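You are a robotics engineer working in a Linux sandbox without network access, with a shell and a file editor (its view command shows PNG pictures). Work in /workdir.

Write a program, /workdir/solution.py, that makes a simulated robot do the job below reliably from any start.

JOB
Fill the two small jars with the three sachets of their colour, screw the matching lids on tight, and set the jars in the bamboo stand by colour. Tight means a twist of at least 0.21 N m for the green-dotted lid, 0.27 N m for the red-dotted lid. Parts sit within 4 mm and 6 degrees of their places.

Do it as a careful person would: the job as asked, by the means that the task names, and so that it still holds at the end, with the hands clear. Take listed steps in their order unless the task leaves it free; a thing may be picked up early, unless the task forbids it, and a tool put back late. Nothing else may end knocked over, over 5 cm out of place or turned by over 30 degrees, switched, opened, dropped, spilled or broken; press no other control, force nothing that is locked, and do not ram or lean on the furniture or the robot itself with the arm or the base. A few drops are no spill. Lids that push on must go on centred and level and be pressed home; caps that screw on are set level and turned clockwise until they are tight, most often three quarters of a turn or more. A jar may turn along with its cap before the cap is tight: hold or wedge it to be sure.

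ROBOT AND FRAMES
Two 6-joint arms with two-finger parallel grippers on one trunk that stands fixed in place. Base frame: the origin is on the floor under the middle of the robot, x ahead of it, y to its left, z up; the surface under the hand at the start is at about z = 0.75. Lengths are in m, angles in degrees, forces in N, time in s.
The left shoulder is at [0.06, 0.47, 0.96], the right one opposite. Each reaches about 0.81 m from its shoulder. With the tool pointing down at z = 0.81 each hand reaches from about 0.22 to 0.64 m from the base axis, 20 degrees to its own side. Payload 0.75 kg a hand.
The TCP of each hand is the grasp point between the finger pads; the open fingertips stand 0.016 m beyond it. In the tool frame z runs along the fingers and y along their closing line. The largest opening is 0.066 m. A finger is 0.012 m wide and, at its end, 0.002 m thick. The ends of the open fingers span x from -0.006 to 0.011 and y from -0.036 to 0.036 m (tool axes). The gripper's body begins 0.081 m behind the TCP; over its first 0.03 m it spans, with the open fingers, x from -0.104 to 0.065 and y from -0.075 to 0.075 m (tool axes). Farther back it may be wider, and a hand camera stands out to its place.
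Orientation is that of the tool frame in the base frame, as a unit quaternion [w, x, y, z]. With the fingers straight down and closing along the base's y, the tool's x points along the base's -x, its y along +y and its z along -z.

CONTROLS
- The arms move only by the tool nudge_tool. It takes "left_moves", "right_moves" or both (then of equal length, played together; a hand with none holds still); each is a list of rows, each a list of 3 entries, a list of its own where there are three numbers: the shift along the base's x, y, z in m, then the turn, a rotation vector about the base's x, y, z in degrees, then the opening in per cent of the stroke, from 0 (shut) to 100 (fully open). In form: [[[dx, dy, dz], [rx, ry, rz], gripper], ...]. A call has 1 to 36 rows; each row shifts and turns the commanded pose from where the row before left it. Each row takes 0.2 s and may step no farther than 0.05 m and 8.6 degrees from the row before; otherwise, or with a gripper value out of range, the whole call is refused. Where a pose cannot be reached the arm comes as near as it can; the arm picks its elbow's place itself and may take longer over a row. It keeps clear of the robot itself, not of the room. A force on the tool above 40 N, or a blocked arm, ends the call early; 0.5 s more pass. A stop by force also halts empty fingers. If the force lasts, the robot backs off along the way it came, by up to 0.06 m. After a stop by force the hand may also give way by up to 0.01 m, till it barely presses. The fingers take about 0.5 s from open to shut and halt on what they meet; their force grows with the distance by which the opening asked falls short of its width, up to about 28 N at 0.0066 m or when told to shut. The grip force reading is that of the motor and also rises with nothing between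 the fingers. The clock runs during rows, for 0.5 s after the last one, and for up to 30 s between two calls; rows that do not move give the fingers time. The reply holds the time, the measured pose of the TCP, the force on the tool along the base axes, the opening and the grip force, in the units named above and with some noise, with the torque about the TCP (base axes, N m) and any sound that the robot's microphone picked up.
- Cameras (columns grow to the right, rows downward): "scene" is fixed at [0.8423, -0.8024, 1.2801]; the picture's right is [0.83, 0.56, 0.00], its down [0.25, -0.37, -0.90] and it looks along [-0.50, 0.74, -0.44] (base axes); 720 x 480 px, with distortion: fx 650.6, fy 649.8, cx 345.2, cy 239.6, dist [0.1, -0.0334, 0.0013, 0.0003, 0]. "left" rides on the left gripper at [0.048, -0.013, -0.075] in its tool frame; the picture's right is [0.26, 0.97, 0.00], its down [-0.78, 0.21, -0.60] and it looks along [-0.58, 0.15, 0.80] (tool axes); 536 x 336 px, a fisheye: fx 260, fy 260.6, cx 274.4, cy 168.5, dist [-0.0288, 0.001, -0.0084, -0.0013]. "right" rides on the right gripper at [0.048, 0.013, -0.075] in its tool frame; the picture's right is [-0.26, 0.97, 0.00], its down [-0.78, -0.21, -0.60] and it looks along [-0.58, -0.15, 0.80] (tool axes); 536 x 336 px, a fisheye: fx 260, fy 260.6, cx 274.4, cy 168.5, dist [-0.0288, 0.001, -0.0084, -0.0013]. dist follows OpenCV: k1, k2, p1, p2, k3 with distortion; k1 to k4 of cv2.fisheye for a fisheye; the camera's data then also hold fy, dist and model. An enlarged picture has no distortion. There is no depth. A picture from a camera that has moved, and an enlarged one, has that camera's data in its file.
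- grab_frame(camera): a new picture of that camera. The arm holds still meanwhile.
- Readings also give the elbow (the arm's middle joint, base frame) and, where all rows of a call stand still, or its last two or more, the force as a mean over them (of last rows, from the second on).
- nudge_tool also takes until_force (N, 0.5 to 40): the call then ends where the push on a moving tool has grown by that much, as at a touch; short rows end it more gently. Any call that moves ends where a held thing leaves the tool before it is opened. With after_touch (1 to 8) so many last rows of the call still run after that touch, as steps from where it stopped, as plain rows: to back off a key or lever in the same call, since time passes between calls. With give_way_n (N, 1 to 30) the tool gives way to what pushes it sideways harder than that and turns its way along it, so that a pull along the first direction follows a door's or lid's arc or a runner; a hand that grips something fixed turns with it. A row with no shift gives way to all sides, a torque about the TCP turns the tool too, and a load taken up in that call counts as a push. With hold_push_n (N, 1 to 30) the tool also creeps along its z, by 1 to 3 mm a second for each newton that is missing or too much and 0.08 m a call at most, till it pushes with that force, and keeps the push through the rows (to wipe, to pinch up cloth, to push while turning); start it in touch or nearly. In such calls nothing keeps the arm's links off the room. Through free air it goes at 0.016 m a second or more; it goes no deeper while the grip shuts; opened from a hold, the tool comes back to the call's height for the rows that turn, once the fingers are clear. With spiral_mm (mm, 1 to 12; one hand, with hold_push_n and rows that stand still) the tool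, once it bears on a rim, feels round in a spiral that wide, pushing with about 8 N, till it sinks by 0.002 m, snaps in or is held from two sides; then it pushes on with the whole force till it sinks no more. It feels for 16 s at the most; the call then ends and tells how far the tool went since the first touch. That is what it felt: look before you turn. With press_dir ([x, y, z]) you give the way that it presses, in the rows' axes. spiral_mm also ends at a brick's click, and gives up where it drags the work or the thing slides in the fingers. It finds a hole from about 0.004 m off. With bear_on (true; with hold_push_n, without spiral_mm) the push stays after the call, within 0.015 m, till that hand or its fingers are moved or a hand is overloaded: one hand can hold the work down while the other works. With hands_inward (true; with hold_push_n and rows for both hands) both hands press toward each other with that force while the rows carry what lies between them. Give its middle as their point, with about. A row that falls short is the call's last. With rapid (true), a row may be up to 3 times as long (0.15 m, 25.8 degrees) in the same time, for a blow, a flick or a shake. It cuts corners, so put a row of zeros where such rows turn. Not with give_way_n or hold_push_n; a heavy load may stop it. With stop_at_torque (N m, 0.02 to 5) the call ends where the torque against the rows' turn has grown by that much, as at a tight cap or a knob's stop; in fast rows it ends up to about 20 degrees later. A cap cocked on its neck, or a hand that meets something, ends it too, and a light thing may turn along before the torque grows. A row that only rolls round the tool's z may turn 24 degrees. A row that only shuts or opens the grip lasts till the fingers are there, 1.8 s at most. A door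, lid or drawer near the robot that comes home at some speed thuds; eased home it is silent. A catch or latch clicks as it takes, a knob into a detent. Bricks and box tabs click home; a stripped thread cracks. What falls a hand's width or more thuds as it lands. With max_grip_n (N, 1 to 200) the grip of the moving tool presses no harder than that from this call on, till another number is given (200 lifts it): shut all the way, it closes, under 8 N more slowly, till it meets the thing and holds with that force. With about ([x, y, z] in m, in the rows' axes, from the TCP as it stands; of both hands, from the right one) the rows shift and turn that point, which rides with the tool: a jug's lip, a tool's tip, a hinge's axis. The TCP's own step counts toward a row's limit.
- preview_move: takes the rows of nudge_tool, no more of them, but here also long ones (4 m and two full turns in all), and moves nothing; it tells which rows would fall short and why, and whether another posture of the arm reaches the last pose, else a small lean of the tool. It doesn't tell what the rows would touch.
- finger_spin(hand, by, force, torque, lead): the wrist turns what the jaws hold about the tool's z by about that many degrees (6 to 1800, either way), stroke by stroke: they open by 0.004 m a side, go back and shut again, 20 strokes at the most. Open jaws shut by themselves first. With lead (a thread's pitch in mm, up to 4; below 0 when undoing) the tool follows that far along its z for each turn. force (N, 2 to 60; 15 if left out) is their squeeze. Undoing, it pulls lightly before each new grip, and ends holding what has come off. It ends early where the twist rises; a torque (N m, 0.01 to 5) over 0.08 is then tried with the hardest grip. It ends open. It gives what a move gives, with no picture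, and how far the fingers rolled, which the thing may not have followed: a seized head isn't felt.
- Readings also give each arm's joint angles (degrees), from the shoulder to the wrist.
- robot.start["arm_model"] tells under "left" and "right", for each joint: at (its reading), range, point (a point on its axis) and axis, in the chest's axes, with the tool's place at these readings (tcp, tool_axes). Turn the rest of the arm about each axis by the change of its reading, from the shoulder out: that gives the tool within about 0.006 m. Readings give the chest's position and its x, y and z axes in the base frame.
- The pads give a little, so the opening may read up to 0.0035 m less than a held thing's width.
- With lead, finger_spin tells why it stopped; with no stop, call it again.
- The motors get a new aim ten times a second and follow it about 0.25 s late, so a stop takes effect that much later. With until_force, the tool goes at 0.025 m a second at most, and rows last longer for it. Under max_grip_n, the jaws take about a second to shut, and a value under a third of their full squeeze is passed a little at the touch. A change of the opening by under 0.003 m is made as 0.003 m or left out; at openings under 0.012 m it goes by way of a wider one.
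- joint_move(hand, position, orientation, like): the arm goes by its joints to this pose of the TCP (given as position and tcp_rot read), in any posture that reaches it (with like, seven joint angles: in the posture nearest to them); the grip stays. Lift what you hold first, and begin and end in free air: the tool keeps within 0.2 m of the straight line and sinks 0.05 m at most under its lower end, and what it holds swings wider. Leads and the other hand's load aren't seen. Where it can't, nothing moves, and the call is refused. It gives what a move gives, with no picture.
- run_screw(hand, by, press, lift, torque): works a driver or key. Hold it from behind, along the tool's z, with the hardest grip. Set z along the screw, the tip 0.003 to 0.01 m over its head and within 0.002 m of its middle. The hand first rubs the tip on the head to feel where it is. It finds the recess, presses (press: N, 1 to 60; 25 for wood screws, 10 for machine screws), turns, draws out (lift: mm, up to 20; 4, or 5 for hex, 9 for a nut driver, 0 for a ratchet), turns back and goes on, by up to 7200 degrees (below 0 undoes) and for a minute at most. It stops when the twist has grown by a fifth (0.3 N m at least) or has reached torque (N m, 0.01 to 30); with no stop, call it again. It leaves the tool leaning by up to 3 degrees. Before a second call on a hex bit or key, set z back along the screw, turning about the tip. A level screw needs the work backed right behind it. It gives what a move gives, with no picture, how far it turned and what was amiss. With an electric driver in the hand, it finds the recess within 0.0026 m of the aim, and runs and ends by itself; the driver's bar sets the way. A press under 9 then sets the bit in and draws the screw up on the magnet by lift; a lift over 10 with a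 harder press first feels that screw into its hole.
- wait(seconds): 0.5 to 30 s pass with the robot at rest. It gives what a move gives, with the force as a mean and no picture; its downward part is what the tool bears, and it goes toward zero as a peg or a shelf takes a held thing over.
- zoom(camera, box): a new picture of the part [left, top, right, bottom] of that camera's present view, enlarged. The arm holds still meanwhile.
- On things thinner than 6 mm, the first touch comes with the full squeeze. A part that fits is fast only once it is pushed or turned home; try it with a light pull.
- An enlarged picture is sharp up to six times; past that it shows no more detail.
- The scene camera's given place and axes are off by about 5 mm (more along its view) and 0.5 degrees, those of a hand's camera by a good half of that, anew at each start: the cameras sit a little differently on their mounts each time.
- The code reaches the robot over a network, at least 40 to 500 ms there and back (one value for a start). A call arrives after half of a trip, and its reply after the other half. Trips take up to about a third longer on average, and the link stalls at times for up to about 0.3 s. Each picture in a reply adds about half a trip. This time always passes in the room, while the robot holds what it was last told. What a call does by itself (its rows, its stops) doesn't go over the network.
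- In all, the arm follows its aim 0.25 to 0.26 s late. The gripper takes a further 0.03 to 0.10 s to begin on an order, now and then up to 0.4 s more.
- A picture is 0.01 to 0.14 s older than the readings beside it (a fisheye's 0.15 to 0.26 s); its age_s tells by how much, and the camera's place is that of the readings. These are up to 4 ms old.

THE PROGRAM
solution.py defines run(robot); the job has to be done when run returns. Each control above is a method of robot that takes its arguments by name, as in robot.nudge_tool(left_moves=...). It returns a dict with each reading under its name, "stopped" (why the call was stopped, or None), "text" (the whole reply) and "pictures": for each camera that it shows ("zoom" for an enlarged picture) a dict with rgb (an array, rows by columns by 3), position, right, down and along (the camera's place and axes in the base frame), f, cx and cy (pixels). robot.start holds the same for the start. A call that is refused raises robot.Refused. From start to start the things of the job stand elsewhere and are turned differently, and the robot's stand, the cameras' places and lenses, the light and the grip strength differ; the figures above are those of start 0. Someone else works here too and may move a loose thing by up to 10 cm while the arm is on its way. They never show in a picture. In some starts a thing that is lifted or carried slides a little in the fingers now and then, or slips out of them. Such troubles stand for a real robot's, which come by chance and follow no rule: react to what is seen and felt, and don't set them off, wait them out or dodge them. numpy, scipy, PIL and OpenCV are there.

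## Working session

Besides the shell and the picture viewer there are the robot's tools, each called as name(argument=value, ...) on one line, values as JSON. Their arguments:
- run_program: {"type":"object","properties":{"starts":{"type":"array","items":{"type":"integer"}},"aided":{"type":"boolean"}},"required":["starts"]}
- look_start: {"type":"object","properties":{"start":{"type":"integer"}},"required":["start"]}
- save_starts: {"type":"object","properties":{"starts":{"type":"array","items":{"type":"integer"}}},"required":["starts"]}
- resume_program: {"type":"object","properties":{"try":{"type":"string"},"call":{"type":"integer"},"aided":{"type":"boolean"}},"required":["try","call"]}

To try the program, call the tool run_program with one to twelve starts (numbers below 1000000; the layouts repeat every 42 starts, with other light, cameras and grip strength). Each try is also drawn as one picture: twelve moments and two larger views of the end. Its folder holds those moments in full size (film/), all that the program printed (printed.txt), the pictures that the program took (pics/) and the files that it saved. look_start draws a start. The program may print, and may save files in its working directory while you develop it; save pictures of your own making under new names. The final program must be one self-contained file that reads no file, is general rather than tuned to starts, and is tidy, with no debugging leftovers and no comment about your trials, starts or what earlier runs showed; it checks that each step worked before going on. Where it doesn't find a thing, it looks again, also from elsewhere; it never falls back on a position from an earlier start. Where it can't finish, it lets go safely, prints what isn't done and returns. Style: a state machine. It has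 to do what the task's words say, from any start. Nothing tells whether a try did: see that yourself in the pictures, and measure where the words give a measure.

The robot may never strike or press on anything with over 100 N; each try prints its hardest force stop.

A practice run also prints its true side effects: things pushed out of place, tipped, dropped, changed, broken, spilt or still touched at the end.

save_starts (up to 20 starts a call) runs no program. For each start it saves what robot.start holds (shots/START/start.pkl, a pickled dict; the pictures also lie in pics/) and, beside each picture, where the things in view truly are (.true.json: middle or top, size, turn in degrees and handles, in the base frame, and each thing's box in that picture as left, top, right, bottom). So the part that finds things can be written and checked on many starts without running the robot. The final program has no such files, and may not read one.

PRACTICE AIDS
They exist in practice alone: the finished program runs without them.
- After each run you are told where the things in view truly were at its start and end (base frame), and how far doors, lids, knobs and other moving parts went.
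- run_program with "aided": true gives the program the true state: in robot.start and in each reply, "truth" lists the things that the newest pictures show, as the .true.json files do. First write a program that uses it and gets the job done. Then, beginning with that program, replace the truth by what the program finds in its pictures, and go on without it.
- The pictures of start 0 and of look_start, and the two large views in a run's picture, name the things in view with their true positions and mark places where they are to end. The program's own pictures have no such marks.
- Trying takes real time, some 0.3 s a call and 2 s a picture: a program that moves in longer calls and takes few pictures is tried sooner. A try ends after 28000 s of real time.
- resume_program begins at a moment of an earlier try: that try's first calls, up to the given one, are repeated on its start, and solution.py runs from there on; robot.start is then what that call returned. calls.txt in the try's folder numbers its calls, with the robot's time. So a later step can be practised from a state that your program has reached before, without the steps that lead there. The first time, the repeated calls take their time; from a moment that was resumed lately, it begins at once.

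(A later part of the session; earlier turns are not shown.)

```bash
cd /workdir && cat src/30_things.py src/40_scene.py
```

```text
# ---------------------------------------------------------------- things

class Thing:
    """Something whose pose is kept in the frame of its holder: a hand, another thing or (None) the room.

    Its own frame has the origin in the middle of its foot. outline(eye) lists, for an eye in that frame,
    (kind of surface, points on that surface's edge, directions that lead off the surface).
    guesses(picture) lists poses on the table where a picture may show it.
    """

    body = width = None
    is_round, least_cover, grip_force, eye_level = False, 0.6, 200, 0.02

    def __init__(self, name, colour=None):
        self.name, self.colour = name, colour
        self.holder = self.anchor = self.errors = self.slots = None

    @property
    def found(self):
        return all(link.anchor is not None for link in self.chain if isinstance(link, Thing))

    @property
    def held(self):
        """Its pose in its holder's frame."""
        return self.anchor @ twist(self.errors)

    @property
    def pose(self):
        return self.holder.pose @ self.held if self.holder else self.held

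    @property
    def chain(self):
        """Itself, its holder, that one's holder and so on."""
        links = [self]
        while links[-1].holder:
            links.append(links[-1].holder)
        return links

    def at(self, height):
        return apply(self.pose, Z * height)


def box_rim(size, eye):
    """Points and outward directions on the silhouette of a flat box that is seen from above."""
    points, outward, half = [], [], np.array(size) / 2
    for out, along, count in ((X, Y, 24), (Y, X, 40), (-X, Y, 24), (-Y, X, 40)):
        middle = out * half + Z * (0 if (eye - out * half) @ out > 0 else size[2])
        points.append(middle + np.outer(np.linspace(-0.92, 0.92, count), along * half))
        outward.append(np.tile(out, (count, 1)))
    return np.concatenate(points), np.concatenate(outward)


class Lid(Thing):
    RADIUS, HEIGHT, DOT_RADIUS, DOT_HEIGHT = 0.030, 0.016, 0.015, 0.0155
    TIGHT = {"green": 0.21, "red": 0.27}
    body, width, is_round = Body(cylinder(RADIUS, HEIGHT)), 2 * RADIUS, True

    def outline(self, eye):
        return [(self.colour, ring(72) * self.DOT_RADIUS + Z * self.DOT_HEIGHT, ring(72))]

    def guesses(self, picture):
        return [on_table(point) for point in picture.patches(self.colour, self.DOT_HEIGHT)]


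class Jar(Thing):
    RADIUS, HEIGHT, BAND = 0.0291, 0.134, (0.0627, 0.0907)
    LID_SET, LID_HOME = 0.126, 0.1215
    body, width = Body(cylinder(RADIUS, HEIGHT)), 2 * RADIUS
    is_round, least_cover, eye_level = True, 0.45, np.mean(BAND)

    def outline(self, eye):
        """The near half of its coloured band."""
        (low, high), facing = self.BAND, heading(eye)
        half = np.arccos(min(1, self.RADIUS / max(length(eye[:2]), 1e-6)))
        arc = np.array([level(facing + angle) for angle in np.linspace(-0.9, 0.9, 40) * half]) * self.RADIUS
        points, outward = [arc + Z * low, arc + Z * high], [np.tile(-Z, (40, 1)), np.tile(Z, (40, 1))]
        for side in (level(facing - half), level(facing + half)):
            points.append(side * self.RADIUS + np.outer(np.linspace(low + 3 * MM, high - 3 * MM, 12), Z))
            outward.append(np.tile(side, (12, 1)))
        return [(self.colour, np.concatenate(points), np.concatenate(outward))]

    def guesses(self, picture):
        points = picture.patches(self.colour, np.mean(self.BAND), 60)
        return [on_table(point + level(heading(point - picture.eye)) * 0.015) for point in points]


class Stand(Thing):
    SIZE, WELLS = (0.176, 0.084, 0.024), {"green": X * -0.047, "red": X * 0.047}
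    FELT, LIP = (0.0259, 0.0062), (0.0318, 0.0242)
    body = Body(block(SIZE))

    def well(self, colour):
        return self.pose @ frame(self.WELLS[colour] + Z * self.FELT[1])

    def outline(self, eye):
        """In each well the edge of the felt and the part of the lip that hides it."""
        parts = []
        for colour, centre in self.WELLS.items():
            points, outward = [], []
            for (radius, height), (other_radius, other_height) in ((self.FELT, self.LIP), (self.LIP, self.FELT)):
                edge = centre + ring(60) * radius + Z * height
                crossing = eye + (edge - eye) * (other_height - eye[2]) / (height - eye[2])
                seen = length((crossing - centre)[:, :2]) < other_radius - MM
                points.append(edge[seen])
                outward.append(ring(60)[seen])
            parts.append((colour, np.concatenate(points), np.concatenate(outward)))
        return parts

    def guesses(self, picture):
        pairs = itertools.product(*(picture.patches(colour, 0.015) for colour in COLOURS))
        return [on_table((green + red) / 2, heading(red - green)) for green, red in pairs
                if 0.075 < length(red - green) < 0.115]


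class Rack(Thing):
    PLATE, POCKET = (0.172, 0.084, 0.006), (0.048, 0.018, 0.05)
    PLACES = grid((-0.056, 0, 0.056), (-0.022, 0.022), [0])
    body = Body(block(PLATE), block((0.16, 0.062, POCKET[2])))

    def outline(self, eye):
        """The rim of its plate, as far as the pockets leave it in view."""
        points, outward = box_rim(self.PLATE, eye)
        seen = ~Rack.pockets().hides(eye, points + outward * MM)
        return [("brown", points[seen], outward[seen])]

    @staticmethod
    @functools.lru_cache(maxsize=None)
    def pockets():
        return Body(*(block(np.add(Rack.POCKET, 3 * MM), place) for place in Rack.PLACES))

    def guesses(self, picture):
        return [on_table(point, yaw) for point in picture.patches("brown", 0.025, 600)
                for yaw in np.arange(-np.pi, 0, 7.5 * DEG)]


class Sachet(Thing):
    SIZE = (0.036, 0.007, 0.120)
    body, width, grip_force = Body(block(SIZE)), SIZE[1], 8


class Fingertips(Thing):
    EDGES = np.array([[(7.8, 1.75, 16.8), (11.1, 8.65, 0.8), (1, 0, 0.3)],
                      [(-2.0, 0, 16.6), (7.8, 0, 16.8), (0, 0, 1)],
                      [(-2.0, 0, 16.6), (-7.6, 1.55, 0.6), (-1, 0, 0)]])

    def outline(self, eye):
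        shares = np.linspace(0.15, 0.85, 12)[:, None]
        return [("dark", ((start + (end - start) * shares) * MM + Y * self.holder.opening / 2) * mirror,
                 np.tile(off, (12, 1))) for mirror in ((1, 1, 1), (1, -1, 1)) for start, end, off in self.EDGES]


# ---------------------------------------------------------------- what is known

class Scene:
    """The things' poses and the errors of the arms' readings, estimated together by a Kalman filter."""

    ARM_SPREAD = np.r_[np.array([1, 0.7, 0.7, 2, 2, 2]) * DEG, [3 * MM] * 3, [0.3 * DEG] * 3]
    VIEW_NOISE = np.r_[[0.4 * MM] * 3, [0.08 * DEG] * 3]
    STANDING = np.r_[0.03, 0.03, 0.3 * MM, 0.05 * DEG, 0.05 * DEG, 0.2]
    GRIPPED = np.r_[2 * MM, 0.3 * MM, 2 * MM, 0.7 * DEG, 3 * DEG, 0.7 * DEG]
    FIXED = np.zeros(6)
    BENCH = (Body(box((-0.2, -0.8, 0.5), (0.16, 0.8, 0.83))), frame())

    def __init__(self, robot):
        self.arms = []
        self.arms += [Arm(robot, side, self.arms) for side in ("left", "right")]
        self.jars = {colour: Jar(colour + " jar", colour) for colour in COLOURS}
        self.lids = {colour: Lid(colour + "-dotted lid", colour) for colour in COLOURS}
        self.stand, self.rack = Stand("stand"), Rack("rack")
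        self.sachets = [Sachet("sachet") for _ in Rack.PLACES]
        self.fingertips = {arm: Fingertips("fingertips") for arm in self.arms}
        self.loose = [self.stand, *self.lids.values(), *self.jars.values(), self.rack]
        self.things = self.loose + self.sachets
        members = self.arms + self.things + list(self.fingertips.values())
        ends = np.cumsum([12 if member in self.arms else 6 for member in members])
        self.state, self.doubt = np.zeros(ends[-1]), np.zeros((ends[-1], ends[-1]))
        for member, first, end in zip(members, np.r_[0, ends], ends):
            member.slots, member.errors = np.arange(first, end), self.state[first:end]
        for arm, tips in self.fingertips.items():
            self.doubt[arm.slots, arm.slots] = self.ARM_SPREAD ** 2
            self.put(tips, arm, frame(), self.FIXED)
        for sachet, place in zip(self.sachets, Rack.PLACES):
            self.put(sachet, self.rack, frame(place + Z * Rack.PLATE[2]), self.FIXED)
        self.postures = {arm: arm.joints for arm in self.arms}

    # -- bookkeeping

    def put(self, thing, holder, held, spread):
        """Forget where a thing has been seen and expect it at a pose in a holder's frame."""
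        thing.holder, thing.anchor, thing.errors[:] = holder, held, 0
        self.doubt[thing.slots] = self.doubt[:, thing.slots] = 0
        self.loosen(thing, spread)

    def loosen(self, thing, spread):
        """Allow for a thing's having shifted. In a hand the spread is one about the TCP."""
        lever = adjoint(inverse(thing.anchor)) if thing.holder in self.arms else np.eye(6)
        self.doubt[np.ix_(thing.slots, thing.slots)] += lever * spread ** 2 @ lever.T

    def put_down(self, thing, pose, height=0.0):
        self.put(thing, None, shifted(on_table(pose[:2, 3], heading(pose[:3, 0])), Z * height), self.STANDING)

    def put_in_hand(self, thing, arm):
        """The thing's x is made the way the hand faces, as far as its shape allows."""
        held = inverse(arm.pose) @ thing.pose
        facing = heading(held[2, :3] - held[0, :3])
        held = held @ turn(Z * (facing if thing.is_round else facing - wrap(facing, np.pi)))
        self.put(thing, arm, shifted(held, -Y * held[1, 3]), self.GRIPPED)

    def held_by(self, holder):
        return [thing for thing in self.things if thing.holder is holder]

    def solids(self, *left_out):
        """All that is known to be in the room, but for some things or arms and whatever they hold."""
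        things = [thing for thing in self.things if thing.found and not set(thing.chain) & set(left_out)]
        solids = [(thing.body, thing.pose) for thing in things if not isinstance(thing.holder, Jar) or thing in self.loose]
        return [self.BENCH] + solids + [solid for arm in self.arms if arm not in left_out for solid in arm.solids(arm.joints)]

    # -- seeing

    def view(self, arm, picture, thing=None):
        """A test of which points a hand's picture shows, with nothing but the thing itself in the way."""
        pose = thing.pose if thing else None
        solids = [solid for solid in self.solids() if not np.array_equal(solid[1], pose)]
        blockers = [(body, inverse(pose)) for body, pose in solids + arm.solids(picture.joints)[:1]]

        def in_view(points):
            seen = picture.contains(picture.pixels(points))
            for body, back in blockers:
                seen &= ~body.hides(apply(back, picture.eye), apply(back, points))
            return seen
        return in_view

    def absorb(self, arm, thing, sighting):
        """Take in a sighting, unless it doesn't agree with what is known."""
        for each in self.arms:
            self.doubt[each.slots[:6], each.slots[:6]] += (0.08 * DEG) ** 2 * np.abs(each.joints - self.postures[each])
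            self.postures[each] = each.joints
        slots = np.unique(np.concatenate([link.slots for link in [arm] + thing.chain]))
        back, before = inverse(sighting.pose) @ sighting.picture.pose, self.state.copy()

        def miss(change):
            self.state[slots] = before[slots] + change
            return difference(back @ inverse(arm.camera_at(sighting.picture.joints)) @ thing.pose, frame())

        noise = np.linalg.inv(sighting.information) + adjoint(back) * self.VIEW_NOISE ** 2 @ adjoint(back).T
        noise[5, 5] += thing.is_round
        change = np.zeros_like(before)
        for _ in range(3):
            now = miss(change[slots])
            slopes = np.stack([(miss(change[slots] + d) - now) / 1e-6 for d in np.eye(len(slots)) * 1e-6], 1)
            surprise = slopes @ change[slots] - now
            weight = np.linalg.inv(slopes @ self.doubt[np.ix_(slots, slots)] @ slopes.T + noise)
            gain = self.doubt[:, slots] @ slopes.T @ weight
            change = gain @ surprise
        sighting.oddness = np.sqrt(surprise @ weight @ surprise)
        agrees = sighting.oddness < 7
        self.state[:] = before + change * agrees
        self.doubt -= gain @ slopes @ self.doubt[slots] * agrees
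        self.doubt = (self.doubt + self.doubt.T) / 2
        return agrees

    def shown(self, arm, thing):
        """The points of a thing's outline that a hand's camera should have in view, and their share."""
        arm.lens.pose, arm.lens.joints = arm.camera_at(arm.joints), arm.joints
        parts = thing.outline(apply(inverse(thing.pose), arm.lens.eye))
        points = apply(thing.pose, np.concatenate([part[1] for part in parts]))
        seen = self.view(arm, arm.lens, thing)(points)
        return points[seen], seen.mean()

    def sight(self, arm, thing, reach=0.008):
        """Measure a thing within reach of where it is expected. Gives the picture if it is there."""
        points, share = self.shown(arm, thing)
        if share < 0.25:
            return None
        picture = arm.zoom((points[:, None] + box([-reach / 2] * 3, [reach / 2] * 3)).reshape(-1, 3))
        sighting = Sighting(picture, thing, picture.match(thing, thing.pose, reach)[1], self.view(arm, picture, thing))
        if sighting.cover < thing.least_cover:
            return None
        if thing.holder is arm:
            self.loosen(thing, self.GRIPPED / 2)
        if self.absorb(arm, thing, sighting):
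            return picture
        doubt = self.doubt.copy()
        self.loosen(thing, self.GRIPPED * 4 if thing.holder in self.arms else self.STANDING)
        if self.absorb(arm, thing, sighting):
            return picture
        self.doubt = doubt
        return None

    def sight_fingertips(self, arm):
        tips = self.fingertips[arm]
        picture = arm.zoom(apply(arm.pose, box((-0.015, -0.048, 0), (0.018, 0.048, 0.022))))
        sighting = Sighting(picture, tips, arm.pose, lambda points: picture.contains(picture.pixels(points)), (30, 10, 4))
        return sighting.cover > 0.7 and self.absorb(arm, tips, sighting)

    def discover(self, arm, picture, thing):
        """Search a wide picture for a thing that stands on the table, and measure it if it is there."""
        others = [other for other in self.loose if other.found and other is not thing and not other.holder]
        guesses = [pose for pose in thing.guesses(picture)
                   if all(other.body.distance(apply(inverse(other.pose), pose[:3, 3] + Z * 0.01)) > 0.01 for other in others)]
        matches = sorted((picture.match(thing, pose, 0.025) for pose in guesses), key=lambda match: -match[0])
        for score, pose in matches[:2]:
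            if score > 0.3:
                self.put_down(thing, pose)
                if self.sight(arm, thing, 0.012):
                    return True
        thing.anchor = None
        return False

    def colour_votes(self, arm, picture, sachet):
        """How much of a sachet's face shows each colour, and how much of that face is in view."""
        toward = unit(apply(inverse(sachet.pose), picture.eye) - Z * 0.08)[1]
        face = grid(np.linspace(-0.012, 0.012, 5), [np.sign(toward) * 3.5 * MM], np.linspace(0.06, 0.104, 12))
        points = apply(sachet.pose, face)
        pixels, seen = picture.pixels(points), self.view(arm, picture, sachet)(points)
        shares = [picture.sample(colour, pixels) > 0.4 for colour in COLOURS] + [seen]
        return np.mean(np.array(shares) & seen, 1) * abs(toward)
```

```bash
cd /workdir && cat src/45_table.py src/50_plans.py src/55_scout.py
```

```text
class TableMap:
    """Where the table is bare, and where low or tall clutter may stand.

    A place is free at some height if the cameras have seen the table top's colour through it.
    """

    CELL, LOW_CLUTTER = 0.01, 0.08
    LINES = np.arange(0.1, 0.9, CELL), np.arange(-0.7, 0.7, CELL)

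    def __init__(self, scene, views):
        cells, shape = grid(*self.LINES, [TABLE]), [len(line) for line in self.LINES]
        near = np.min([thing.body.distance(apply(inverse(thing.pose), cells + Z * MM)) for thing in scene.loose], 0)
        heights, votes = (0, 0.065, 0.11), np.zeros((3, len(cells)))
        for arm, picture in views:
            picture.pose = arm.camera_at(picture.joints)
            in_view, tints = scene.view(arm, picture), np.diff(np.log(picture.sample("rgb", picture.pixels(cells)) + 10))
            seen = in_view(cells) & (unit(picture.eye - cells)[:, 2] > 0.3)
            round_things = seen & (near > 0.015) & (near < 0.04)
            if round_things.sum() > 20:
                vote = seen * np.where(length(tints - np.median(tints[round_things], 0)) < 0.14, 3, -1)
                for layer, height in zip(votes, heights):
                    behind = picture.eye + (cells - picture.eye) / (1 - height / (picture.eye[2] - TABLE))
                    layer += self._at(vote.reshape(shape), behind)
        bare = cv2.medianBlur(((votes[0] > 0) | (near < 0.008)).astype(np.uint8).reshape(shape), 5)
        table = cv2.fillConvexPoly(np.zeros_like(bare), cv2.convexHull(cv2.findNonZero(bare)), 1)
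        disc = cv2.getStructuringElement(cv2.MORPH_ELLIPSE, (9, 9))
        low, tall = (cv2.morphologyEx((layer < 0).reshape(shape) & within, cv2.MORPH_OPEN, disc)
                     for layer, within in zip(votes[1:], (table, table & (1 - bare))))
        self.room, self.low, self.tall = self._depths(bare), self._depths(low), self._depths(tall)

    def _depths(self, mask):
        """How deep each cell lies in a region; below zero outside it."""
        inside, outside = (cv2.distanceTransform(part, cv2.DIST_L2, 5) for part in (mask, 1 - mask))
        return np.clip(np.where(mask, inside - 0.5, 0.5 - outside) * self.CELL, -1, 1)

    def _at(self, layer, points):
        return layer[tuple(np.clip(np.round((points[..., i] - line[0]) / self.CELL).astype(int), 0, len(line) - 1)
                           for i, line in enumerate(self.LINES))]

    def room_at(self, points):
        """How far bare table stretches round each point."""
        return self._at(self.room, points)

    def cost(self, solids):
        """The cost of coming near clutter. It is never prohibitive, since the map is on the safe side."""
        points = np.concatenate([apply(pose, body.points) for body, pose in solids])
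        low = np.minimum(self._at(self.low, points), TABLE + self.LOW_CLUTTER - points[:, 2])
        return max(0.0, max(low.max(), self._at(self.tall, points).max()) / 0.006 + 3) ** 2 / 2


# ---------------------------------------------------------------- plans

def side_grip(height, pitch):
    """The tool's pose in the frame of a jar that it holds from the side."""
    return frame((-0.006, 0, height), tool_axes(0, pitch * DEG))


LEVEL_GRIPS = [(0, side_grip(0.085, 84)), (0.6, side_grip(0.092, 84))]
ANY_GRIPS = LEVEL_GRIPS + [(4, side_grip(0.09, 70)), (8, side_grip(0.09, 55))]
LID_GRIP = frame(Z * 0.0205, tool_axes(0))
SACHET_GRIPS = [frame(Z * 0.11, tool_axes(0, pitch * DEG)) for pitch in (30, 22, 38, 14, 46)]
SACHET_OPENING = 0.024

# While it is filled the jar leans away from the right hand, so that the sachets stack on its lower wall.
# A station is a frame at the jar's foot: x along the sachets' width, y toward that wall, z along the jar.
STATION_LEAN, STATION_TO_JAR = 24 * DEG, turn(Z * 110 * DEG)


class Planner:
    """Chooses ways, grips and places that keep the arms clear of the room and of their own limits."""

    TABLE_TOP = (Body(box((0.2, -0.8, TABLE - 0.1), (1.0, 0.8, TABLE))), frame())

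    def __init__(self, scene):
        self.scene, self.table = scene, None
        self.left, self.right = scene.arms

    def room(self, *left_out):
        return self.scene.solids(*self.scene.arms, *left_out)

    def clutter(self, solids):
        return self.table.cost(solids) if self.table else 0.0

    def pose_costs(self, arm, tools, room, opening, load=()):
        """The costs of working precisely at these tool poses. load lists solids in the tool's frame."""
        postures = [arm.joints_for(tool) for tool in tools]
        yield sum(arm.strain(q) for q in postures) + min(3, crowding(0.08 * abs(postures[0][4])))
        for q, tool in zip(postures, tools):
            solids = arm.solids(q, opening) + [(body, tool @ held) for body, held in load]
            yield self.clutter(solids)
            yield sum(crowding(min(gap(solid, other) for solid in solids)) for other in room)

    def route(self, arm, goal):
        """Joint angles, one a row, that lead through free air to a pose: up, across and down."""
        start, room = arm.pose, self.scene.solids(arm) + [self.TABLE_TOP]
        load = [(thing.body, thing.held) for thing in self.scene.held_by(arm)]
        jars = [thing for thing in self.scene.held_by(arm) if isinstance(thing, Jar)]

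        def moving(q):
            solids = arm.solids(q)
            return solids + [(body, solids[0][1] @ held) for body, held in load]

        def gaps(solids):
            return np.array([min(gap(solid, other, 0.025) for solid in solids) for other in room])

        def rows(height, across):
            path = [arm.joints]
            over_start, over_goal = (shifted(pose, Z * max(0, height - pose[2, 3])) for pose in (start, goal))
            path += arm.line(path[-1], over_start) if height > start[2, 3] else []
            path += across(path[-1], over_goal)
            return np.array(path + (arm.line(path[-1], goal) if height > goal[2, 3] else []))

        def costs(option):
            yield 6 * option[0] + 0.5 * (option[1] == arm.arc)
            path = rows(*option)
            twisted = np.abs(np.diff(path, axis=0)).max() > 13 * DEG or length(path[-1] - arm.joints_for(goal)) > DEG
            yield UNFIT if twisted else max(0, max(map(arm.strain, path)) - max(map(arm.strain, path[[0, -1]])))
            yield UNFIT * any(tilt(arm.tool_at(q) @ jar.held) > 45 * DEG for jar in jars for q in path)
            worst = np.zeros(len(room) + 1)
            for solids in map(moving, np.concatenate([path[1:], (path[1:] + path[:-1]) / 2])):
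                now = [crowding(margin) * (margin < allowed) for margin, allowed in zip(gaps(solids), at_ends)]
                now = np.maximum(worst, now + [self.clutter(solids) - clutter_at_ends])
                yield (now - worst).sum()
                worst = now

        ends = moving(arm.joints), moving(arm.joints_for(goal))
        at_ends = np.minimum(gaps(ends[0]), np.maximum(gaps(ends[1]), 3 * MM)) - MM
        clutter_at_ends = max(map(self.clutter, ends))
        heights = min(start[2, 3], goal[2, 3]) + np.arange(0, 0.32, 0.03)
        best, _ = cheapest(itertools.product(heights, (arm.line, arm.arc)), costs)
        require(best, f"the {arm.side} arm has no free way")
        return list(rows(*best)[1:])

    def rest(self, arm):
        """A pose out of the other arm's way."""
        yaw = np.sign(arm.shoulder[1]) * -45 * DEG
        return frame(arm.shoulder + level(yaw) * 0.24 + Z * 0.06, tool_axes(yaw))

    def lookouts(self, arm):
        """Poses from which a hand's camera overlooks its side of the table."""
        for reach, inward, pitch in ((0.3, 40, -5), (0.3, 55, 20), (0.24, 15, -10), (0.24, 15, 20), (0.3, 70, 0), (0.36, 55, 35)):
            yaw = np.sign(arm.shoulder[1]) * -inward * DEG
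            yield frame(arm.shoulder + level(yaw) * reach + Z * 0.06, tool_axes(yaw, pitch * DEG))

    def viewpoint(self, arm, point, distance, yaw, pitch, slant):
        """The tool pose that has a point in view at a slant to the fingers, or None if it isn't free."""
        axes = tool_axes(yaw, pitch)
        ray = axes @ (-np.sin(slant), 0, np.cos(slant))
        tool = frame(point - ray * distance - axes @ (arm.mount[:3, 3] * (1, 0, 1)), axes)
        load = [(thing.body, thing.held) for thing in self.scene.held_by(arm)]
        return tool if sum(self.pose_costs(arm, [tool], self.scene.solids(arm), arm.opening, load)) < 3.1 else None

    def side_hold(self, arm, place, room, grips):
        """The best tool pose for holding a jar at a place from the side, and its cost."""
        def tool(aside, grip):
            return frame(place[:3, 3], rot(Z * (arm.bearing(place[:3, 3]) + aside))) @ grip[1]

        def costs(option):
            yield option[1][0] + (option[0] / (35 * DEG)) ** 2
            hold = tool(*option)
            yield from self.pose_costs(arm, [hold, backed(hold), shifted(backed(hold), Z * 0.08)], room, STROKE)

        best, cost = cheapest(itertools.product(np.arange(-70, 71, 7) * DEG, grips), costs)
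        return best and tool(*best), cost

    def lid_hold(self, lid, room):
        """The best tool pose for picking up a lid, and its cost."""
        def tool(aside):
            return on_table(lid.at(0), self.right.bearing(lid.at(0)) + aside) @ LID_GRIP

        def costs(aside):
            yield (aside / (120 * DEG)) ** 2
            yield from self.pose_costs(self.right, [tool(aside), backed(tool(aside), 0.06)], room, STROKE)

        best, cost = cheapest(np.arange(-150, 151, 15) * DEG, costs)
        return None if best is None else tool(best), cost

    def sachet_hold(self, sachet):
        """The tool pose for taking a sachet from the rack, with the hand on its own side."""
        flipped = sachet.pose[:3, 0] @ level(self.left.bearing(sachet.at(0))) < 0
        pose = sachet.pose @ turn(Z * np.pi * flipped)

        def cost(grip):
            return sum(self.pose_costs(self.left, [shifted(pose @ grip, Z * lift) for lift in (0, 0.14)], [], SACHET_OPENING))

        return pose @ min(SACHET_GRIPS, key=cost)

    @staticmethod
    def jar_view(grip):
        """Where in a station the left hand holds its sachet while its camera looks at the jar."""
        return np.array([-max(0.055, 0.26 * np.tan(np.pi - tilt(grip)) - 0.07), 0, 0.15])

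    def station(self, jar):
        """Where the right hand holds a jar for the left one to fill it."""
        room = self.room()
        picks = [self.sachet_hold(sachet) for sachet in self.scene.held_by(self.scene.rack) if sachet.colour == jar.colour]
        grips = [grip for grip in SACHET_GRIPS if any(abs(tilt(grip) - tilt(pick)) < 3 * DEG for pick in picks)] or SACHET_GRIPS[:1]
        picking = [solid for pick in picks for lift in (0, 0.07, 0.14)
                   for solid in self.left.solids(self.left.joints_for(shifted(pick, Z * lift)), SACHET_OPENING)]

        def pose(x, y, height, yaw):
            return frame((x, y, TABLE + height), rot(Z * yaw) @ rot(-X * STATION_LEAN))

        def costs(option):
            yield 12 * option[2] + ((option[3] + 40 * DEG) / (40 * DEG)) ** 2 + 3 * abs(option[1] + 0.06)
            station = pose(*option)
            hold = station @ STATION_TO_JAR @ inverse(jar.held)
            fills = [station @ frame(at) @ grip for grip in grips for at in (Z * 0.045, Z * 0.16, self.jar_view(grip))]
            holding = self.right.solids(self.right.joints_for(hold)) + [(jar.body, station)]
            yield 2 * (self.table.room_at(station[:3, 3]) < Jar.RADIUS)
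            yield sum(self.left.strain(self.left.joints_for(fill)) for fill in fills)
            yield from self.pose_costs(self.right, [hold], room, None, [(jar.body, jar.held)])
            yield from self.pose_costs(self.left, fills, room + holding[:2], SACHET_OPENING)
            yield 2 * crowding(min(gap(solid, other) for solid in holding for other in picking) - 0.01) if picks else 0

        options = grid(np.arange(0.27, 0.5, 0.04), np.arange(-0.22, 0.1, 0.04), (0.035, 0.07, 0.15),
                       np.arange(-70, 1, 15) * DEG)
        best, _ = cheapest(options, costs)
        require(best is not None, "there is no room for filling the " + jar.name)
        return pose(*best)

    def places(self, jar, costs, *left_out):
        """The best place on the bare table to set a jar down, and its cost. costs(place, room) rates one."""
        room = self.room(jar, *left_out)
        points = grid(np.arange(0.24, 0.7, 0.015), np.arange(-0.6, 0.2, 0.015))

        def all_costs(place):
            yield crowding(2 * (self.table.room_at(place[:3, 3]) - Jar.RADIUS))
            rating = costs(place, room)
            yield next(rating)
            yield sum(crowding(1.5 * gap((jar.body, place), other)) for other in room)
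            yield from rating
            yield self.side_hold(self.right, place, room, [(0, inverse(jar.held))] if jar.holder else LEVEL_GRIPS)[1]

        return cheapest(map(on_table, points[self.table.room_at(points) > Jar.RADIUS]), all_costs)

    def capping_costs(self, jar, place, room):
        """The costs of screwing a jar's lid on at a place, with the left hand steadying the jar."""
        turning = frame(place[:3, 3] + Z * (Jar.LID_SET + 0.04), tool_axes(self.right.bearing(place[:3, 3])))
        reaching = frame(place[:3, 3], rot(Z * self.left.bearing(place[:3, 3]))) @ LEVEL_GRIPS[0][1]
        yield sum(arm.strain(arm.joints_for(tool)) for arm, tool in ((self.right, turning), (self.left, reaching)))
        hold, cost = self.side_hold(self.left, place, room, LEVEL_GRIPS)
        yield cost
        lid = self.scene.lids[jar.colour]
        if not lid.holder:
            steadying = self.left.solids(self.left.joints_for(hold), 2 * Jar.RADIUS) + [(jar.body, place)]
            yield self.lid_hold(lid, [solid for solid in room if solid[0] is not Lid.body or apart(solid[1], lid.pose) > MM] + steadying)[1]

    def capping_place(self, jar, *left_out):
        return self.places(jar, functools.partial(self.capping_costs, jar), *left_out)

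    def parking_place(self, jar):
        """A place where a jar is in nobody's way."""
        scene = self.scene
        lids = [lid for lid in scene.lids.values() if not lid.holder]
        others = [other for other in scene.jars.values() if other is not jar and not other.holder]

        def costs(place, room):
            crowded = [apart(place, lid.pose) - 0.065 for lid in lids]
            crowded += [apart(place, scene.stand.well(colour)) - 0.06 for colour in COLOURS]
            yield (sum(crowding(margin / 2.5) for margin in crowded)
                   + 25 * max(0, 0.92 - length(place[:2, 3] - self.left.shoulder[:2])))
            for other in others:
                room = self.room(jar, other) + [(jar.body, place)]
                yield self.side_hold(self.right, other.pose, room, ANY_GRIPS)[1]

        return self.places(jar, costs)

    def easiest(self, jars):
        return min(jars, key=lambda jar: self.side_hold(self.right, jar.pose, self.room(jar), LEVEL_GRIPS)[1])

    def next_to_cap(self, jars):
        """The jar to go on with, and whether it can be capped where it stands or has to be moved."""
        ready, cost = cheapest(jars, lambda jar: self.capping_costs(jar, jar.pose, self.room(jar)))
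        if cost < 20:
            return ready, True
        jar = self.easiest(jars)
        other, = set(self.scene.jars.values()) - {jar}
        moved = self.capping_place(jar)[1]
        cleared = self.capping_place(jar, other)[1] + 12 if moved > 12 else UNFIT
        if ready and cost < min(moved, cleared) + 12:
            return ready, True
        return jar if moved <= cleared else other, False

    def next_to_stand(self, jars):
        """The jar to begin with, so that neither is in the way of the other."""
        def costs(order):
            yield 6 * (not order[0].holder)
            poses = {jar: jar.pose for jar in self.scene.jars.values()}
            for jar in order:
                room = self.room(*poses) + [(other.body, pose) for other, pose in poses.items() if other is not jar]
                poses[jar] = self.scene.stand.well(jar.colour)
                for place in [poses[jar]] + [jar.pose] * (not jar.holder):
                    yield self.side_hold(self.right, place, room, ANY_GRIPS)[1]

        order, _ = cheapest(itertools.permutations(jars), costs)
        return order[0] if order else None


# ---------------------------------------------------------------- looking about

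class Scout:
    """Takes the hand cameras about to find the things and to keep track of them."""

    # A view is (how far the hand is turned outward, its pitch, the distance, the angle between the fingers and the ray).
    VIEWS = ((0, 5, 0.30, 14), (45, 15, 0.29, 14), (-25, 15, 0.29, 14), (0, 35, 0.30, 14), (25, -10, 0.27, 14),
             (40, 35, 0.30, 14), (-20, -10, 0.27, 14), (0, 50, 0.30, 14), (70, 10, 0.29, 14), (15, 25, 0.38, 14),
             (15, 55, 0.4, 14))
    VIEWS_PAST_LID = ((-110, 20, 0.28, 8), (-60, 20, 0.28, 8), (0, 25, 0.28, 8), (-60, 35, 0.3, 8), (0, 40, 0.32, 8))

    def __init__(self, scene, plan):
        self.scene, self.plan = scene, plan
        self.wide_views, self.knows_fingers = [], set()

    def travel(self, arm, goal):
        if arm.miss(goal) > 3 * MM:
            arm.follow(self.plan.route(arm, goal))

    def withdraw(self, arm):
        self.travel(arm, self.plan.rest(arm))

    def look(self, arm):
        self.wide_views.append((arm, arm.look()))
        return self.wide_views[-1][1]

    def look_round(self, arm, point, count, views=VIEWS):
        """Take a hand's camera to one free viewpoint of a point after another."""
        for aside, pitch, distance, slant in views:
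            yaw = arm.bearing(point) + np.sign(arm.shoulder[1]) * aside * DEG
            tool = self.plan.viewpoint(arm, point, distance, yaw, pitch * DEG, slant * DEG)
            if count and tool is not None and tool[2, 3] > TABLE + 0.16:
                self.travel(arm, tool)
                count -= 1
                yield

    def search(self, arm, things):
        """Look over the table from one lookout after another till the things are found."""
        for lookout in self.plan.lookouts(arm):
            if all(thing.found for thing in things):
                break
            self.travel(arm, lookout)
            picture = self.look(arm)
            if arm not in self.knows_fingers and self.scene.sight_fingertips(arm):
                self.knows_fingers.add(arm)
            for thing in things:
                if not thing.found:
                    picture.pose = arm.camera_at(picture.joints)
                    self.scene.discover(arm, picture, thing)

    def check(self, arm, thing, views=VIEWS):
        """Measure a thing from a good viewpoint, and tell whether it is still about where it was."""
        return any(self.scene.sight(arm, thing, 0.012) for _ in self.look_round(arm, thing.at(thing.eye_level), 3, views))

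    def calibrate(self, arm, things):
        """Seeing the same things from several sides reveals the errors of an arm's readings."""
        for _ in self.look_round(arm, np.mean([thing.at(0.02) for thing in things[:3]], 0), 5):
            self.look(arm)
            for thing in self.scene.loose:
                if thing.found and (thing in things or thing is self.scene.stand):
                    self.scene.sight(arm, thing, 0.025)

    def read_colours(self, arm):
        """Tell the sachets' colours from the arm's wide pictures."""
        votes = np.zeros((len(self.scene.sachets), 3))
        for _, picture in [view for view in self.wide_views if view[0] is arm][-5:]:
            picture.pose = arm.camera_at(picture.joints)
            votes += [self.scene.colour_votes(arm, picture, sachet) for sachet in self.scene.sachets]
        greenness = (votes[:, 0] - votes[:, 1]) / (votes[:, 2] + 0.01)
        require(np.sum(greenness > 0.1) == np.sum(greenness < -0.1) == 3, "the sachets' colours aren't plain")
        for sachet, value in zip(self.scene.sachets, greenness):
            sachet.colour = "green" if value > 0 else "red"
```

```bash
cd /workdir && cat src/60_job.py src/dev.py build.sh
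```

```text
# ---------------------------------------------------------------- the job

class Job:
    """A state machine: each state does one step, checks it and returns the next state."""

    MOST_STEPS, MOST_TROUBLES = 150, 3

    # For the first, second and third sachet: its way into the jar, as (toward the lower wall, height of its foot).
    WAYS_IN = (((-0.002, 0.146), (-0.002, 0.127), (0.004, 0.122)),
               ((-0.003, 0.146), (-0.004, 0.127), (-0.004, 0.116), (0.001, 0.108)),
               ((-0.005, 0.146), (-0.006, 0.128), (-0.007, 0.114)))

    def __init__(self, robot):
        self.robot, self.scene = robot, Scene(robot)
        self.plan = Planner(self.scene)
        self.scout = Scout(self.scene, self.plan)
        self.left, self.right = self.scene.arms
        self.jars = list(self.scene.jars.values())
        self.jar = self.sachet = None
        self.tight, self.troubles = set(), 0

    def run(self):
        state = self.survey
        for _ in range(self.MOST_STEPS):
            try:
                state = state()
            except (Trouble, self.robot.Refused) as trouble:
                print(f"{state.__name__}: {trouble}")
                self.troubles += 1
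                state = self.recover if self.troubles < self.MOST_TROUBLES else None
            if state is None:
                break
        self.finish()

    # -- what is left to do

    def sachets_for(self, jar):
        return [sachet for sachet in self.scene.sachets if sachet.colour in (jar.colour, None) and sachet.holder is not jar]

    def unfilled(self):
        return [jar for jar in self.jars if self.sachets_for(jar)]

    def uncapped(self):
        return [jar for jar in self.jars if jar not in self.tight]

    def unplaced(self):
        return [jar for jar in self.jars if jar.holder is not self.scene.stand]

    # -- steps that several states share

    def reach_round(self, arm, thing, tool, distance=0.045):
        """Bring the open fingers round a thing, after a last look at it from close by."""
        expected = thing.at(tool[2, 3] - thing.at(0)[2])
        height = tool[2, 3] - thing.at(0)[2]
        self.scout.travel(arm, backed(tool, distance))
        require(self.scene.sight(arm, thing), f"the {thing.name} isn't where it was")
        tool = shifted(tool, thing.at(height) - expected)
        arm.settle(backed(tool, distance), 1.5 * MM)
        arm.settle(tool)

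    def shut_on(self, arm, thing):
        arm.set_grip(0, thing.grip_force)
        require(self.feels(arm, thing), f"the {arm.side} hand hasn't got the {thing.name}")

    @staticmethod
    def feels(arm, thing):
        return -4 * MM < arm.opening - thing.width < 2 * MM

    def let_go(self, arm, opening=STROKE):
        """Open a hand and back it off the way it points."""
        arm.set_grip(opening)
        arm.move(backed(arm.pose, 0.05), touching=True)

    # -- states

    def survey(self):
        scene, scout = self.scene, self.scout
        for arm, other, things in ((self.right, self.left, scene.loose[:-1]), (self.left, self.right, [scene.rack])):
            scout.withdraw(other)
            scout.search(arm, things)
            require(any(thing.found for thing in things), f"the {things[0].name} isn't found")
            scout.calibrate(arm, [thing for thing in things if thing.found])
        scout.read_colours(self.left)
        scout.search(self.left, scene.loose)
        for thing in scene.loose:
            require(thing.found, f"the {thing.name} isn't found")
        self.plan.table = TableMap(scene, scout.wide_views)
        return self.choose_step

    def choose_step(self):
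        """Both jars are filled, then both are capped, then both go into the stand."""
        for thing in self.scene.held_by(self.right):
            self.jar = self.scene.jars[thing.colour]
            if isinstance(thing, Lid):
                return self.steady_jar
            return self.present_jar if thing in self.unfilled() else self.put_jar
        if self.unfilled():
            self.jar = self.plan.easiest(self.unfilled())
        elif self.uncapped():
            self.jar, ready = self.plan.next_to_cap(self.uncapped())
            if ready:
                return self.steady_jar
        elif self.unplaced():
            self.jar = self.plan.next_to_stand(self.unplaced())
        else:
            return self.inspect
        return self.take_jar

    def take_jar(self):
        right, jar = self.right, self.jar
        self.scout.withdraw(self.left)
        right.set_grip(STROKE)
        if not self.uncapped():
            require(self.scout.check(right, self.scene.stand), "the stand isn't where it was")
        tool, _ = self.plan.side_hold(right, jar.pose, self.plan.room(jar), LEVEL_GRIPS if self.unfilled() else ANY_GRIPS)
        require(tool is not None, f"there is no room to grip the {jar.name}")
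        self.reach_round(right, jar, tool)
        self.shut_on(right, jar)
        self.scene.put_in_hand(jar, right)
        right.move(shifted(right.pose, Z * 0.025), touching=True)
        require(self.feels(right, jar) and self.scene.sight(right, jar), f"the {jar.name} hasn't come along")
        return self.choose_step

    def present_jar(self):
        station = self.plan.station(self.jar)
        self.scout.travel(self.right, station @ STATION_TO_JAR @ inverse(self.jar.held))
        require(self.feels(self.right, self.jar), f"the {self.jar.name} has slipped out")
        return self.pick_sachet

    def pick_sachet(self):
        left = self.left
        for self.sachet in self.scene.held_by(left):
            return self.insert_sachet
        self.sachet = self.sachets_for(self.jar)[0]
        left.set_grip(SACHET_OPENING)
        require(self.scout.check(left, self.scene.rack), "the rack isn't where it was")
        tool = self.plan.sachet_hold(self.sachet)
        self.scout.travel(left, shifted(tool, Z * 0.04))
        left.settle(shifted(tool, Z * 0.04), 1.5 * MM)
        left.settle(tool)
        self.shut_on(left, self.sachet)
        self.scene.put_in_hand(self.sachet, left)
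        left.move(shifted(left.pose, Z * 0.055), touching=True)
        require(self.feels(left, self.sachet), "the sachet hasn't come along")
        return self.insert_sachet

    def insert_sachet(self):
        left, jar, sachet, scene = self.left, self.jar, self.sachet, self.scene
        grip = inverse(sachet.held)
        way_in = self.WAYS_IN[3 - len(self.sachets_for(jar))]

        def tool(aside, height, along=0.0):
            return jar.pose @ inverse(STATION_TO_JAR) @ frame((along, aside, height)) @ grip

        self.scout.travel(left, tool(0, 0.15, self.plan.jar_view(grip)[0]))
        require(self.feels(left, sachet), "the sachet has slipped out")
        require(scene.sight(self.right, jar), f"the {jar.name} isn't seen in the hand")
        scene.sight(left, jar)
        left.move(tool(*way_in[0]), speed=0.12)
        left.settle(tool(*way_in[0]), 0.7 * MM)
        PEEK(self)
        for point in way_in[1:] + ((way_in[-1][0], 0.095), (way_in[-1][0], 0.045)):
            left.move(tool(*point), speed=0.03, touching=True)
            if (inverse(jar.pose) @ sachet.pose)[2, 3] > point[1] + 3.5 * MM:
                left.move(tool(*way_in[0]), touching=True)
                raise Trouble("the sachet has met something in the jar's mouth")
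        left.set_grip(0.02)
        scene.put(sachet, jar, frame(), scene.FIXED)
        left.move(tool(point[0], 0.09), touching=True)
        PEEK(self)
        return self.pick_sachet if self.sachets_for(jar) else self.put_jar

    def put_jar(self):
        """Set the held jar where it is needed next."""
        right, jar, scene = self.right, self.jar, self.scene
        self.scout.withdraw(self.left)
        require(self.feels(right, jar) and scene.sight(right, jar), f"the {jar.name} isn't in the hand")
        place = None
        if not self.uncapped() and self.plan.next_to_stand(self.unplaced()) is jar:
            return self.stand_jar
        if not self.unfilled() and jar in self.uncapped():
            place, _ = self.plan.capping_place(jar)
        if place is None:
            place, _ = self.plan.parking_place(jar)
        require(place is not None, f"there is no room to set the {jar.name} down")
        place = self.hover(place, 0.012)
        self.lower(place)
        scene.put_down(jar, jar.pose)
        self.let_go(right)
        require(scene.sight(right, jar), f"the {jar.name} doesn't stand where it was put")
        return self.choose_step

    def hover(self, place, height):
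        """Carry the jar to a height over a place. Gives the place, turned the way the jar faces."""
        right, jar = self.right, self.jar
        tool, _ = self.plan.side_hold(right, place, self.plan.room(jar), [(0, inverse(jar.held))])
        require(tool is not None, f"there is no room for the hand with the {jar.name}")
        place = tool @ jar.held
        self.scout.travel(right, shifted(tool, Z * (height + 0.01)))
        require(self.feels(right, jar) and self.scene.sight(right, jar), f"the {jar.name} has slipped out")
        right.settle(shifted(place, Z * height) @ inverse(jar.held), 1.5 * MM)
        return place

    def lower(self, place, beyond=0.004):
        """Lower the jar till it bears on something. Gives how high over the place that is."""
        self.right.move(shifted(place, -Z * beyond) @ inverse(self.jar.held), speed=0.025, touching=True)
        return self.jar.at(0)[2] - place[2, 3]

    def steady_jar(self):
        left, jar = self.left, self.jar
        self.scout.withdraw(self.right)
        left.set_grip(STROKE)
        tool, _ = self.plan.side_hold(left, jar.pose, self.plan.room(jar), LEVEL_GRIPS)
        require(tool is not None, f"there is no room to steady the {jar.name}")
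        self.reach_round(left, jar, tool)
        self.shut_on(left, jar)
        self.scene.loosen(jar, self.scene.STANDING / 20)
        require(self.scene.sight(left, jar), f"the {jar.name} isn't seen in the hand")
        return self.set_lid if self.scene.lids[jar.colour].holder else self.pick_lid

    def pick_lid(self):
        right, lid = self.right, self.scene.lids[self.jar.colour]
        right.set_grip(STROKE)
        tool, _ = self.plan.lid_hold(lid, self.scene.solids(right, lid))
        require(tool is not None, f"there is no room to grip the {lid.name}")
        self.reach_round(right, lid, tool, 0.04)
        self.shut_on(right, lid)
        self.scene.put_in_hand(lid, right)
        right.move(shifted(right.pose, Z * 0.03), touching=True)
        require(self.feels(right, lid) and self.scene.sight(right, lid), f"the {lid.name} hasn't come along")
        return self.set_lid

    def set_lid(self):
        right, jar, scene = self.right, self.jar, self.scene
        lid = scene.lids[jar.colour]
        require(self.scout.check(right, jar, Scout.VIEWS_PAST_LID), f"the {jar.name} isn't seen")
        require(self.feels(right, lid) and scene.sight(right, lid), f"the {lid.name} has slipped out")

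        def tool(height):
            return frame(jar.at(Jar.LID_SET + height), rot(Z * (right.bearing(jar.at(0)) + 150 * DEG))) @ inverse(lid.held)

        self.scout.travel(right, tool(0.03))
        require(self.feels(right, lid) and scene.sight(right, lid), f"the {lid.name} has slipped out")
        right.settle(tool(0.014), 0.6 * MM)
        right.move(tool(-0.003), speed=0.02, touching=True)
        height = lid.at(0)[2] - jar.at(Jar.LID_SET)[2]
        if height > 3.5 * MM:
            right.move(tool(0.03), touching=True)
            raise Trouble(f"the {lid.name} hasn't gone over the neck")
        return self.screw_lid

    def screw_lid(self):
        right, jar, scene = self.right, self.jar, self.scene
        lid = scene.lids[jar.colour]
        for _ in range(3):
            if self.twist_stroke(Lid.TIGHT[jar.colour]):
                break
            right.set_grip(STROKE)
            right.send([right.at_rest(right.joints)])
            right.follow(right.roll_to(-150 * DEG))
            self.shut_on(right, lid)
        else:
            raise Trouble(f"the {lid.name} doesn't get tight")
        right.send([right.at_rest(right.joints)])
        scene.put(lid, jar, frame(Z * Jar.LID_HOME), np.r_[[0.5 * MM] * 3, [0.5 * DEG] * 3])
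        self.let_go(right)
        scene.loosen(jar, scene.STANDING / 8)
        scene.sight(self.left, jar)
        require(scene.sight(right, lid), f"the {lid.name} isn't seen on its jar")
        self.tight.add(jar)
        self.let_go(self.left)
        scene.sight(self.left, jar)
        return self.choose_step

    def twist_stroke(self, needed):
        """Turn the lid as far as the wrist goes, under a light press. Tells whether it has become tight."""
        right, running, twists = self.right, [], []
        command = shifted(right.at_rest(right.joints), -Z * 0.007)
        while right.joints[5] < 155 * DEG:
            free = np.median(running) if len(running) > 2 else 0.09
            step = (3 if twists and twists[-1] > free + 0.07 else 12) * DEG
            command = shifted(command, -Z * 0.0036 * step / (2 * np.pi)) @ turn(Z * step)
            right.send([command])
            twists.append(right.torque[2])
            running += twists[-1:] * bool(twists[-1] < 0.17)
            if len(twists) > 1 and min(twists[-2:]) > free + needed + 0.07:
                return True
        return False

    def stand_jar(self):
        right, jar, scene = self.right, self.jar, self.scene
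        place = self.hover(scene.stand.well(jar.colour), 0.03)
        for _ in self.scout.look_round(self.left, place[:3, 3] + Z * 0.05, 2):
            if scene.sight(self.left, scene.stand) and scene.sight(self.left, jar):
                break
        place = frame(scene.stand.well(jar.colour)[:3, 3], place[:3, :3])
        right.settle(shifted(place, Z * 0.026) @ inverse(jar.held), 0.7 * MM)
        if self.lower(shifted(place, Z * 0.008), 0) > 4 * MM:
            right.move(shifted(place, Z * 0.03) @ inverse(jar.held), touching=True)
            raise Trouble(f"the {jar.name} hasn't gone into its well")
        self.lower(place)
        scene.put(jar, scene.stand, inverse(scene.stand.pose) @ place, np.r_[MM, MM, 0.3 * MM, 0.2 * DEG, 0.2 * DEG, 0.2])
        self.let_go(right)
        require(scene.sight(right, jar), f"the {jar.name} doesn't stand in its well")
        return self.choose_step

    def inspect(self):
        return None

    def recover(self):
        return self.choose_step

    def finish(self):
        for arm in self.scene.arms:
            self.scout.withdraw(arm)
        for jars, what in ((self.unfilled(), "filled"), (self.uncapped(), "capped"), (self.unplaced(), "in the stand")):
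            for jar in jars:
                print(f"Not done: the {jar.name} isn't {what}.")


def run(robot):
    Job(robot).run()
# ---- development only
import pickle, sys, traceback, time
np.set_printoptions(suppress=True, linewidth=200, precision=1)
class Tap:
    def __init__(s, robot):
        s._r = robot; s.start = robot.start; s.Refused = robot.Refused; s.log = []; s.npic = 3
    def __getattr__(s, name):
        f = getattr(s._r, name)
        def g(**k):
            r = f(**k)
            s.log.append((name, k, {a: ({c: {x: y for x, y in p.items() if x != 'rgb'} for c, p in b.items()} if a == 'pictures' else b) for a, b in r.items()}))
            return r
        return g
    def save(s):
        pickle.dump(s.log, open('log.pkl', 'wb'))
        pickle.dump({k: v for k, v in s.start.items()}, open('start.pkl', 'wb'))
TAP = None
def N(): return '#%d' % len(TAP.log) if TAP else ''
def dev_run(robot, body):
    import contextlib
    global TAP
    TAP = Tap(robot)
    with open('out.txt', 'w') as f, contextlib.redirect_stdout(f):
        try: body(TAP)
        except BaseException: traceback.print_exc(file=f); print(traceback.format_exc()[-300:], file=sys.stderr)
        finally: TAP.save()
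def pz(p): return '%s y%.0f t%.1f' % (p[:3, 3] * 1000 - [0, 0, 750], heading(p[:3, 0]) / DEG, tilt(p) / DEG)
def wrap_method(cls, name):
    def deco(f):
        old = getattr(cls, name)
        setattr(cls, name, lambda self, *a, **k: f(old, self, *a, **k))
    return deco
LAST = {}
@wrap_method(Sighting, '__init__')
def _(old, self, *a, **k):
    old(self, *a, **k); LAST['s'] = self
@wrap_method(Scene, 'sight')
def _(old, self, arm, thing, *a, **k):
    LAST['s'] = None; before = thing.pose; r = old(self, arm, thing, *a, **k); s = LAST['s']
    if s is not None:
        print('   ', N(), 'sight', arm.side[0], thing.name, 'OK' if r else 'NO', 'cov %.2f odd %.1f' % (s.cover, getattr(s, 'oddness', -1)), 'saw', (s.pose[:3, 3] - before[:3, 3]) * 1000, 'now', pz(thing.pose), true_of(TAP.log[-1][2], thing))
        SEEN.append((len(TAP.log), arm.side, thing.name, before, s.pose, s.picture.pose, bool(r)))
    return r
SEEN = []
@wrap_method(Scene, 'sight_fingertips')
def _(old, self, arm):
    r = old(self, arm); print('   ', N(), 'tips', arm.side, r, '%.2f' % LAST['s'].cover, arm.errors[6:9] * 1000); return r
@wrap_method(Arm, 'settle')
def _(old, self, goal, *a, **k):
    n = len(TAP.log)
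    try: old(self, goal, *a, **k)
    finally:
        d = difference(self.pose, goal); print('   ', N(), 'settle', self.side[0], len(TAP.log) - n, 'calls', d[:3] * 1000, d[3:] / DEG, 'q', np.round(self.joints / DEG))
def true_of(reply, thing):
    key = {'stand': 'stand', 'rack': 'rack'}.get(thing.name) or ('sachet' if isinstance(thing, Sachet) else 'small jar' if isinstance(thing, Jar) else thing.name)
    mid = {Stand: 0.012, Rack: 0.025, Sachet: 0.06, Jar: 0.067, Lid: 0.008}[type(thing)]
    T = reply.get('truth'); T = T.get('things', T) if isinstance(T, dict) else T
    c = [t for t in T or [] if key in t['name'] and (key == 'rack' or 'rack' not in t['name']) and 'centre' in t]
    if not c: return ''
    t = min(c, key=lambda t: length(np.array(t['centre']) - thing.at(mid)))
    return 'ERR %s tilt %s/%.1f' % ((thing.at(mid) - t['centre']) * 1000, t.get('tilt'), tilt(thing.pose) / DEG)
def PEEK(job):
    p = job.right.zoom(apply(job.jar.pose, box((-0.025, -0.025, 0.125), (0.025, 0.025, 0.2))))
    r = TAP.log[-1][2]
    print('   ', N(), 'PEEK jar', true_of(r, job.jar), 'sachet', true_of(r, job.sachet) if job.sachet.holder is job.left else '')
    PEEKS.append((len(TAP.log), p.pose, job.jar.pose, job.sachet.pose, job.sachet.colour, job.sachet.holder is job.left))
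PEEKS = []
def traced(name):
    def f(old, self):
        print(N(), name, self.jar.name if self.jar else '', 't %.0f' % self.right.reading['time_s'], 'open %.1f %.1f' % (self.left.opening * 1000, self.right.opening * 1000), flush=True)
        STATES.append((len(TAP.log), name, pickle.dumps(snapshot(self))))
        return old(self)
    old = getattr(Job, name); g = lambda self: f(old, self); g.__name__ = name; setattr(Job, name, g)
def snapshot(job):
    sc = job.scene; M = sc.arms + sc.things
    return dict(state=sc.state, doubt=sc.doubt, things=[(t.anchor, M.index(t.holder) if t.holder else None, t.colour) for t in sc.things],
                arms=[(a.joints, a.command, a.grip, a.lag, a.lag_doubt) for a in sc.arms], jar=job.jar and job.jar.colour,
                sachet=job.sachet and sc.sachets.index(job.sachet), tight=[j.colour for j in job.tight])
STATES = []
for _n in 'survey choose_step take_jar present_jar pick_sachet insert_sachet put_jar steady_jar pick_lid set_lid screw_lid stand_jar inspect recover finish'.split(): traced(_n)
@wrap_method(Arm, 'move')
def _(old, self, *goals, **k):
    old(self, *goals, **k)
    if k.get('touching'):
        d = difference(self.pose, goals[-1]); print('   ', N(), 'touch', self.side[0], d[:3] * 1000, d[3:] / DEG, 'F', self.reading[self.side + '_force'])
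@wrap_method(Job, 'twist_stroke')
def _(old, self, needed):
    n = len(TAP.log); h = self.right.pose[2, 3]
    try: return old(self, needed)
    finally: print('   ', N(), 'twist', [(round(r['right_joint angles'][-1]), r['right_wrist_torque'][2]) for _, _, r in TAP.log[n:]][-8:], 'sank %.1f' % ((h - self.right.pose[2, 3]) * 1000), 'open', self.right.opening, self.left.opening)
def body(robot):
    job = Job(robot)
    try: job.run()
    finally:
        print('cpu', time.process_time(), 't', job.right.reading['time_s'])
        pickle.dump(dict(seen=SEEN, peeks=PEEKS, states=STATES, table=job.plan.table and job.plan.table.__dict__), open('survey.pkl', 'wb'))
        print('troubles', job.troubles, 'left', len(job.unfilled()), len(job.uncapped()), len(job.unplaced()), file=sys.stderr)
def run(robot): dev_run(robot, body)
#!/bin/bash
cat src/[0-9]*.py "$@" > solution.py; cat src/[0-9]*.py > lib.py; python3 -m py_compile solution.py
```

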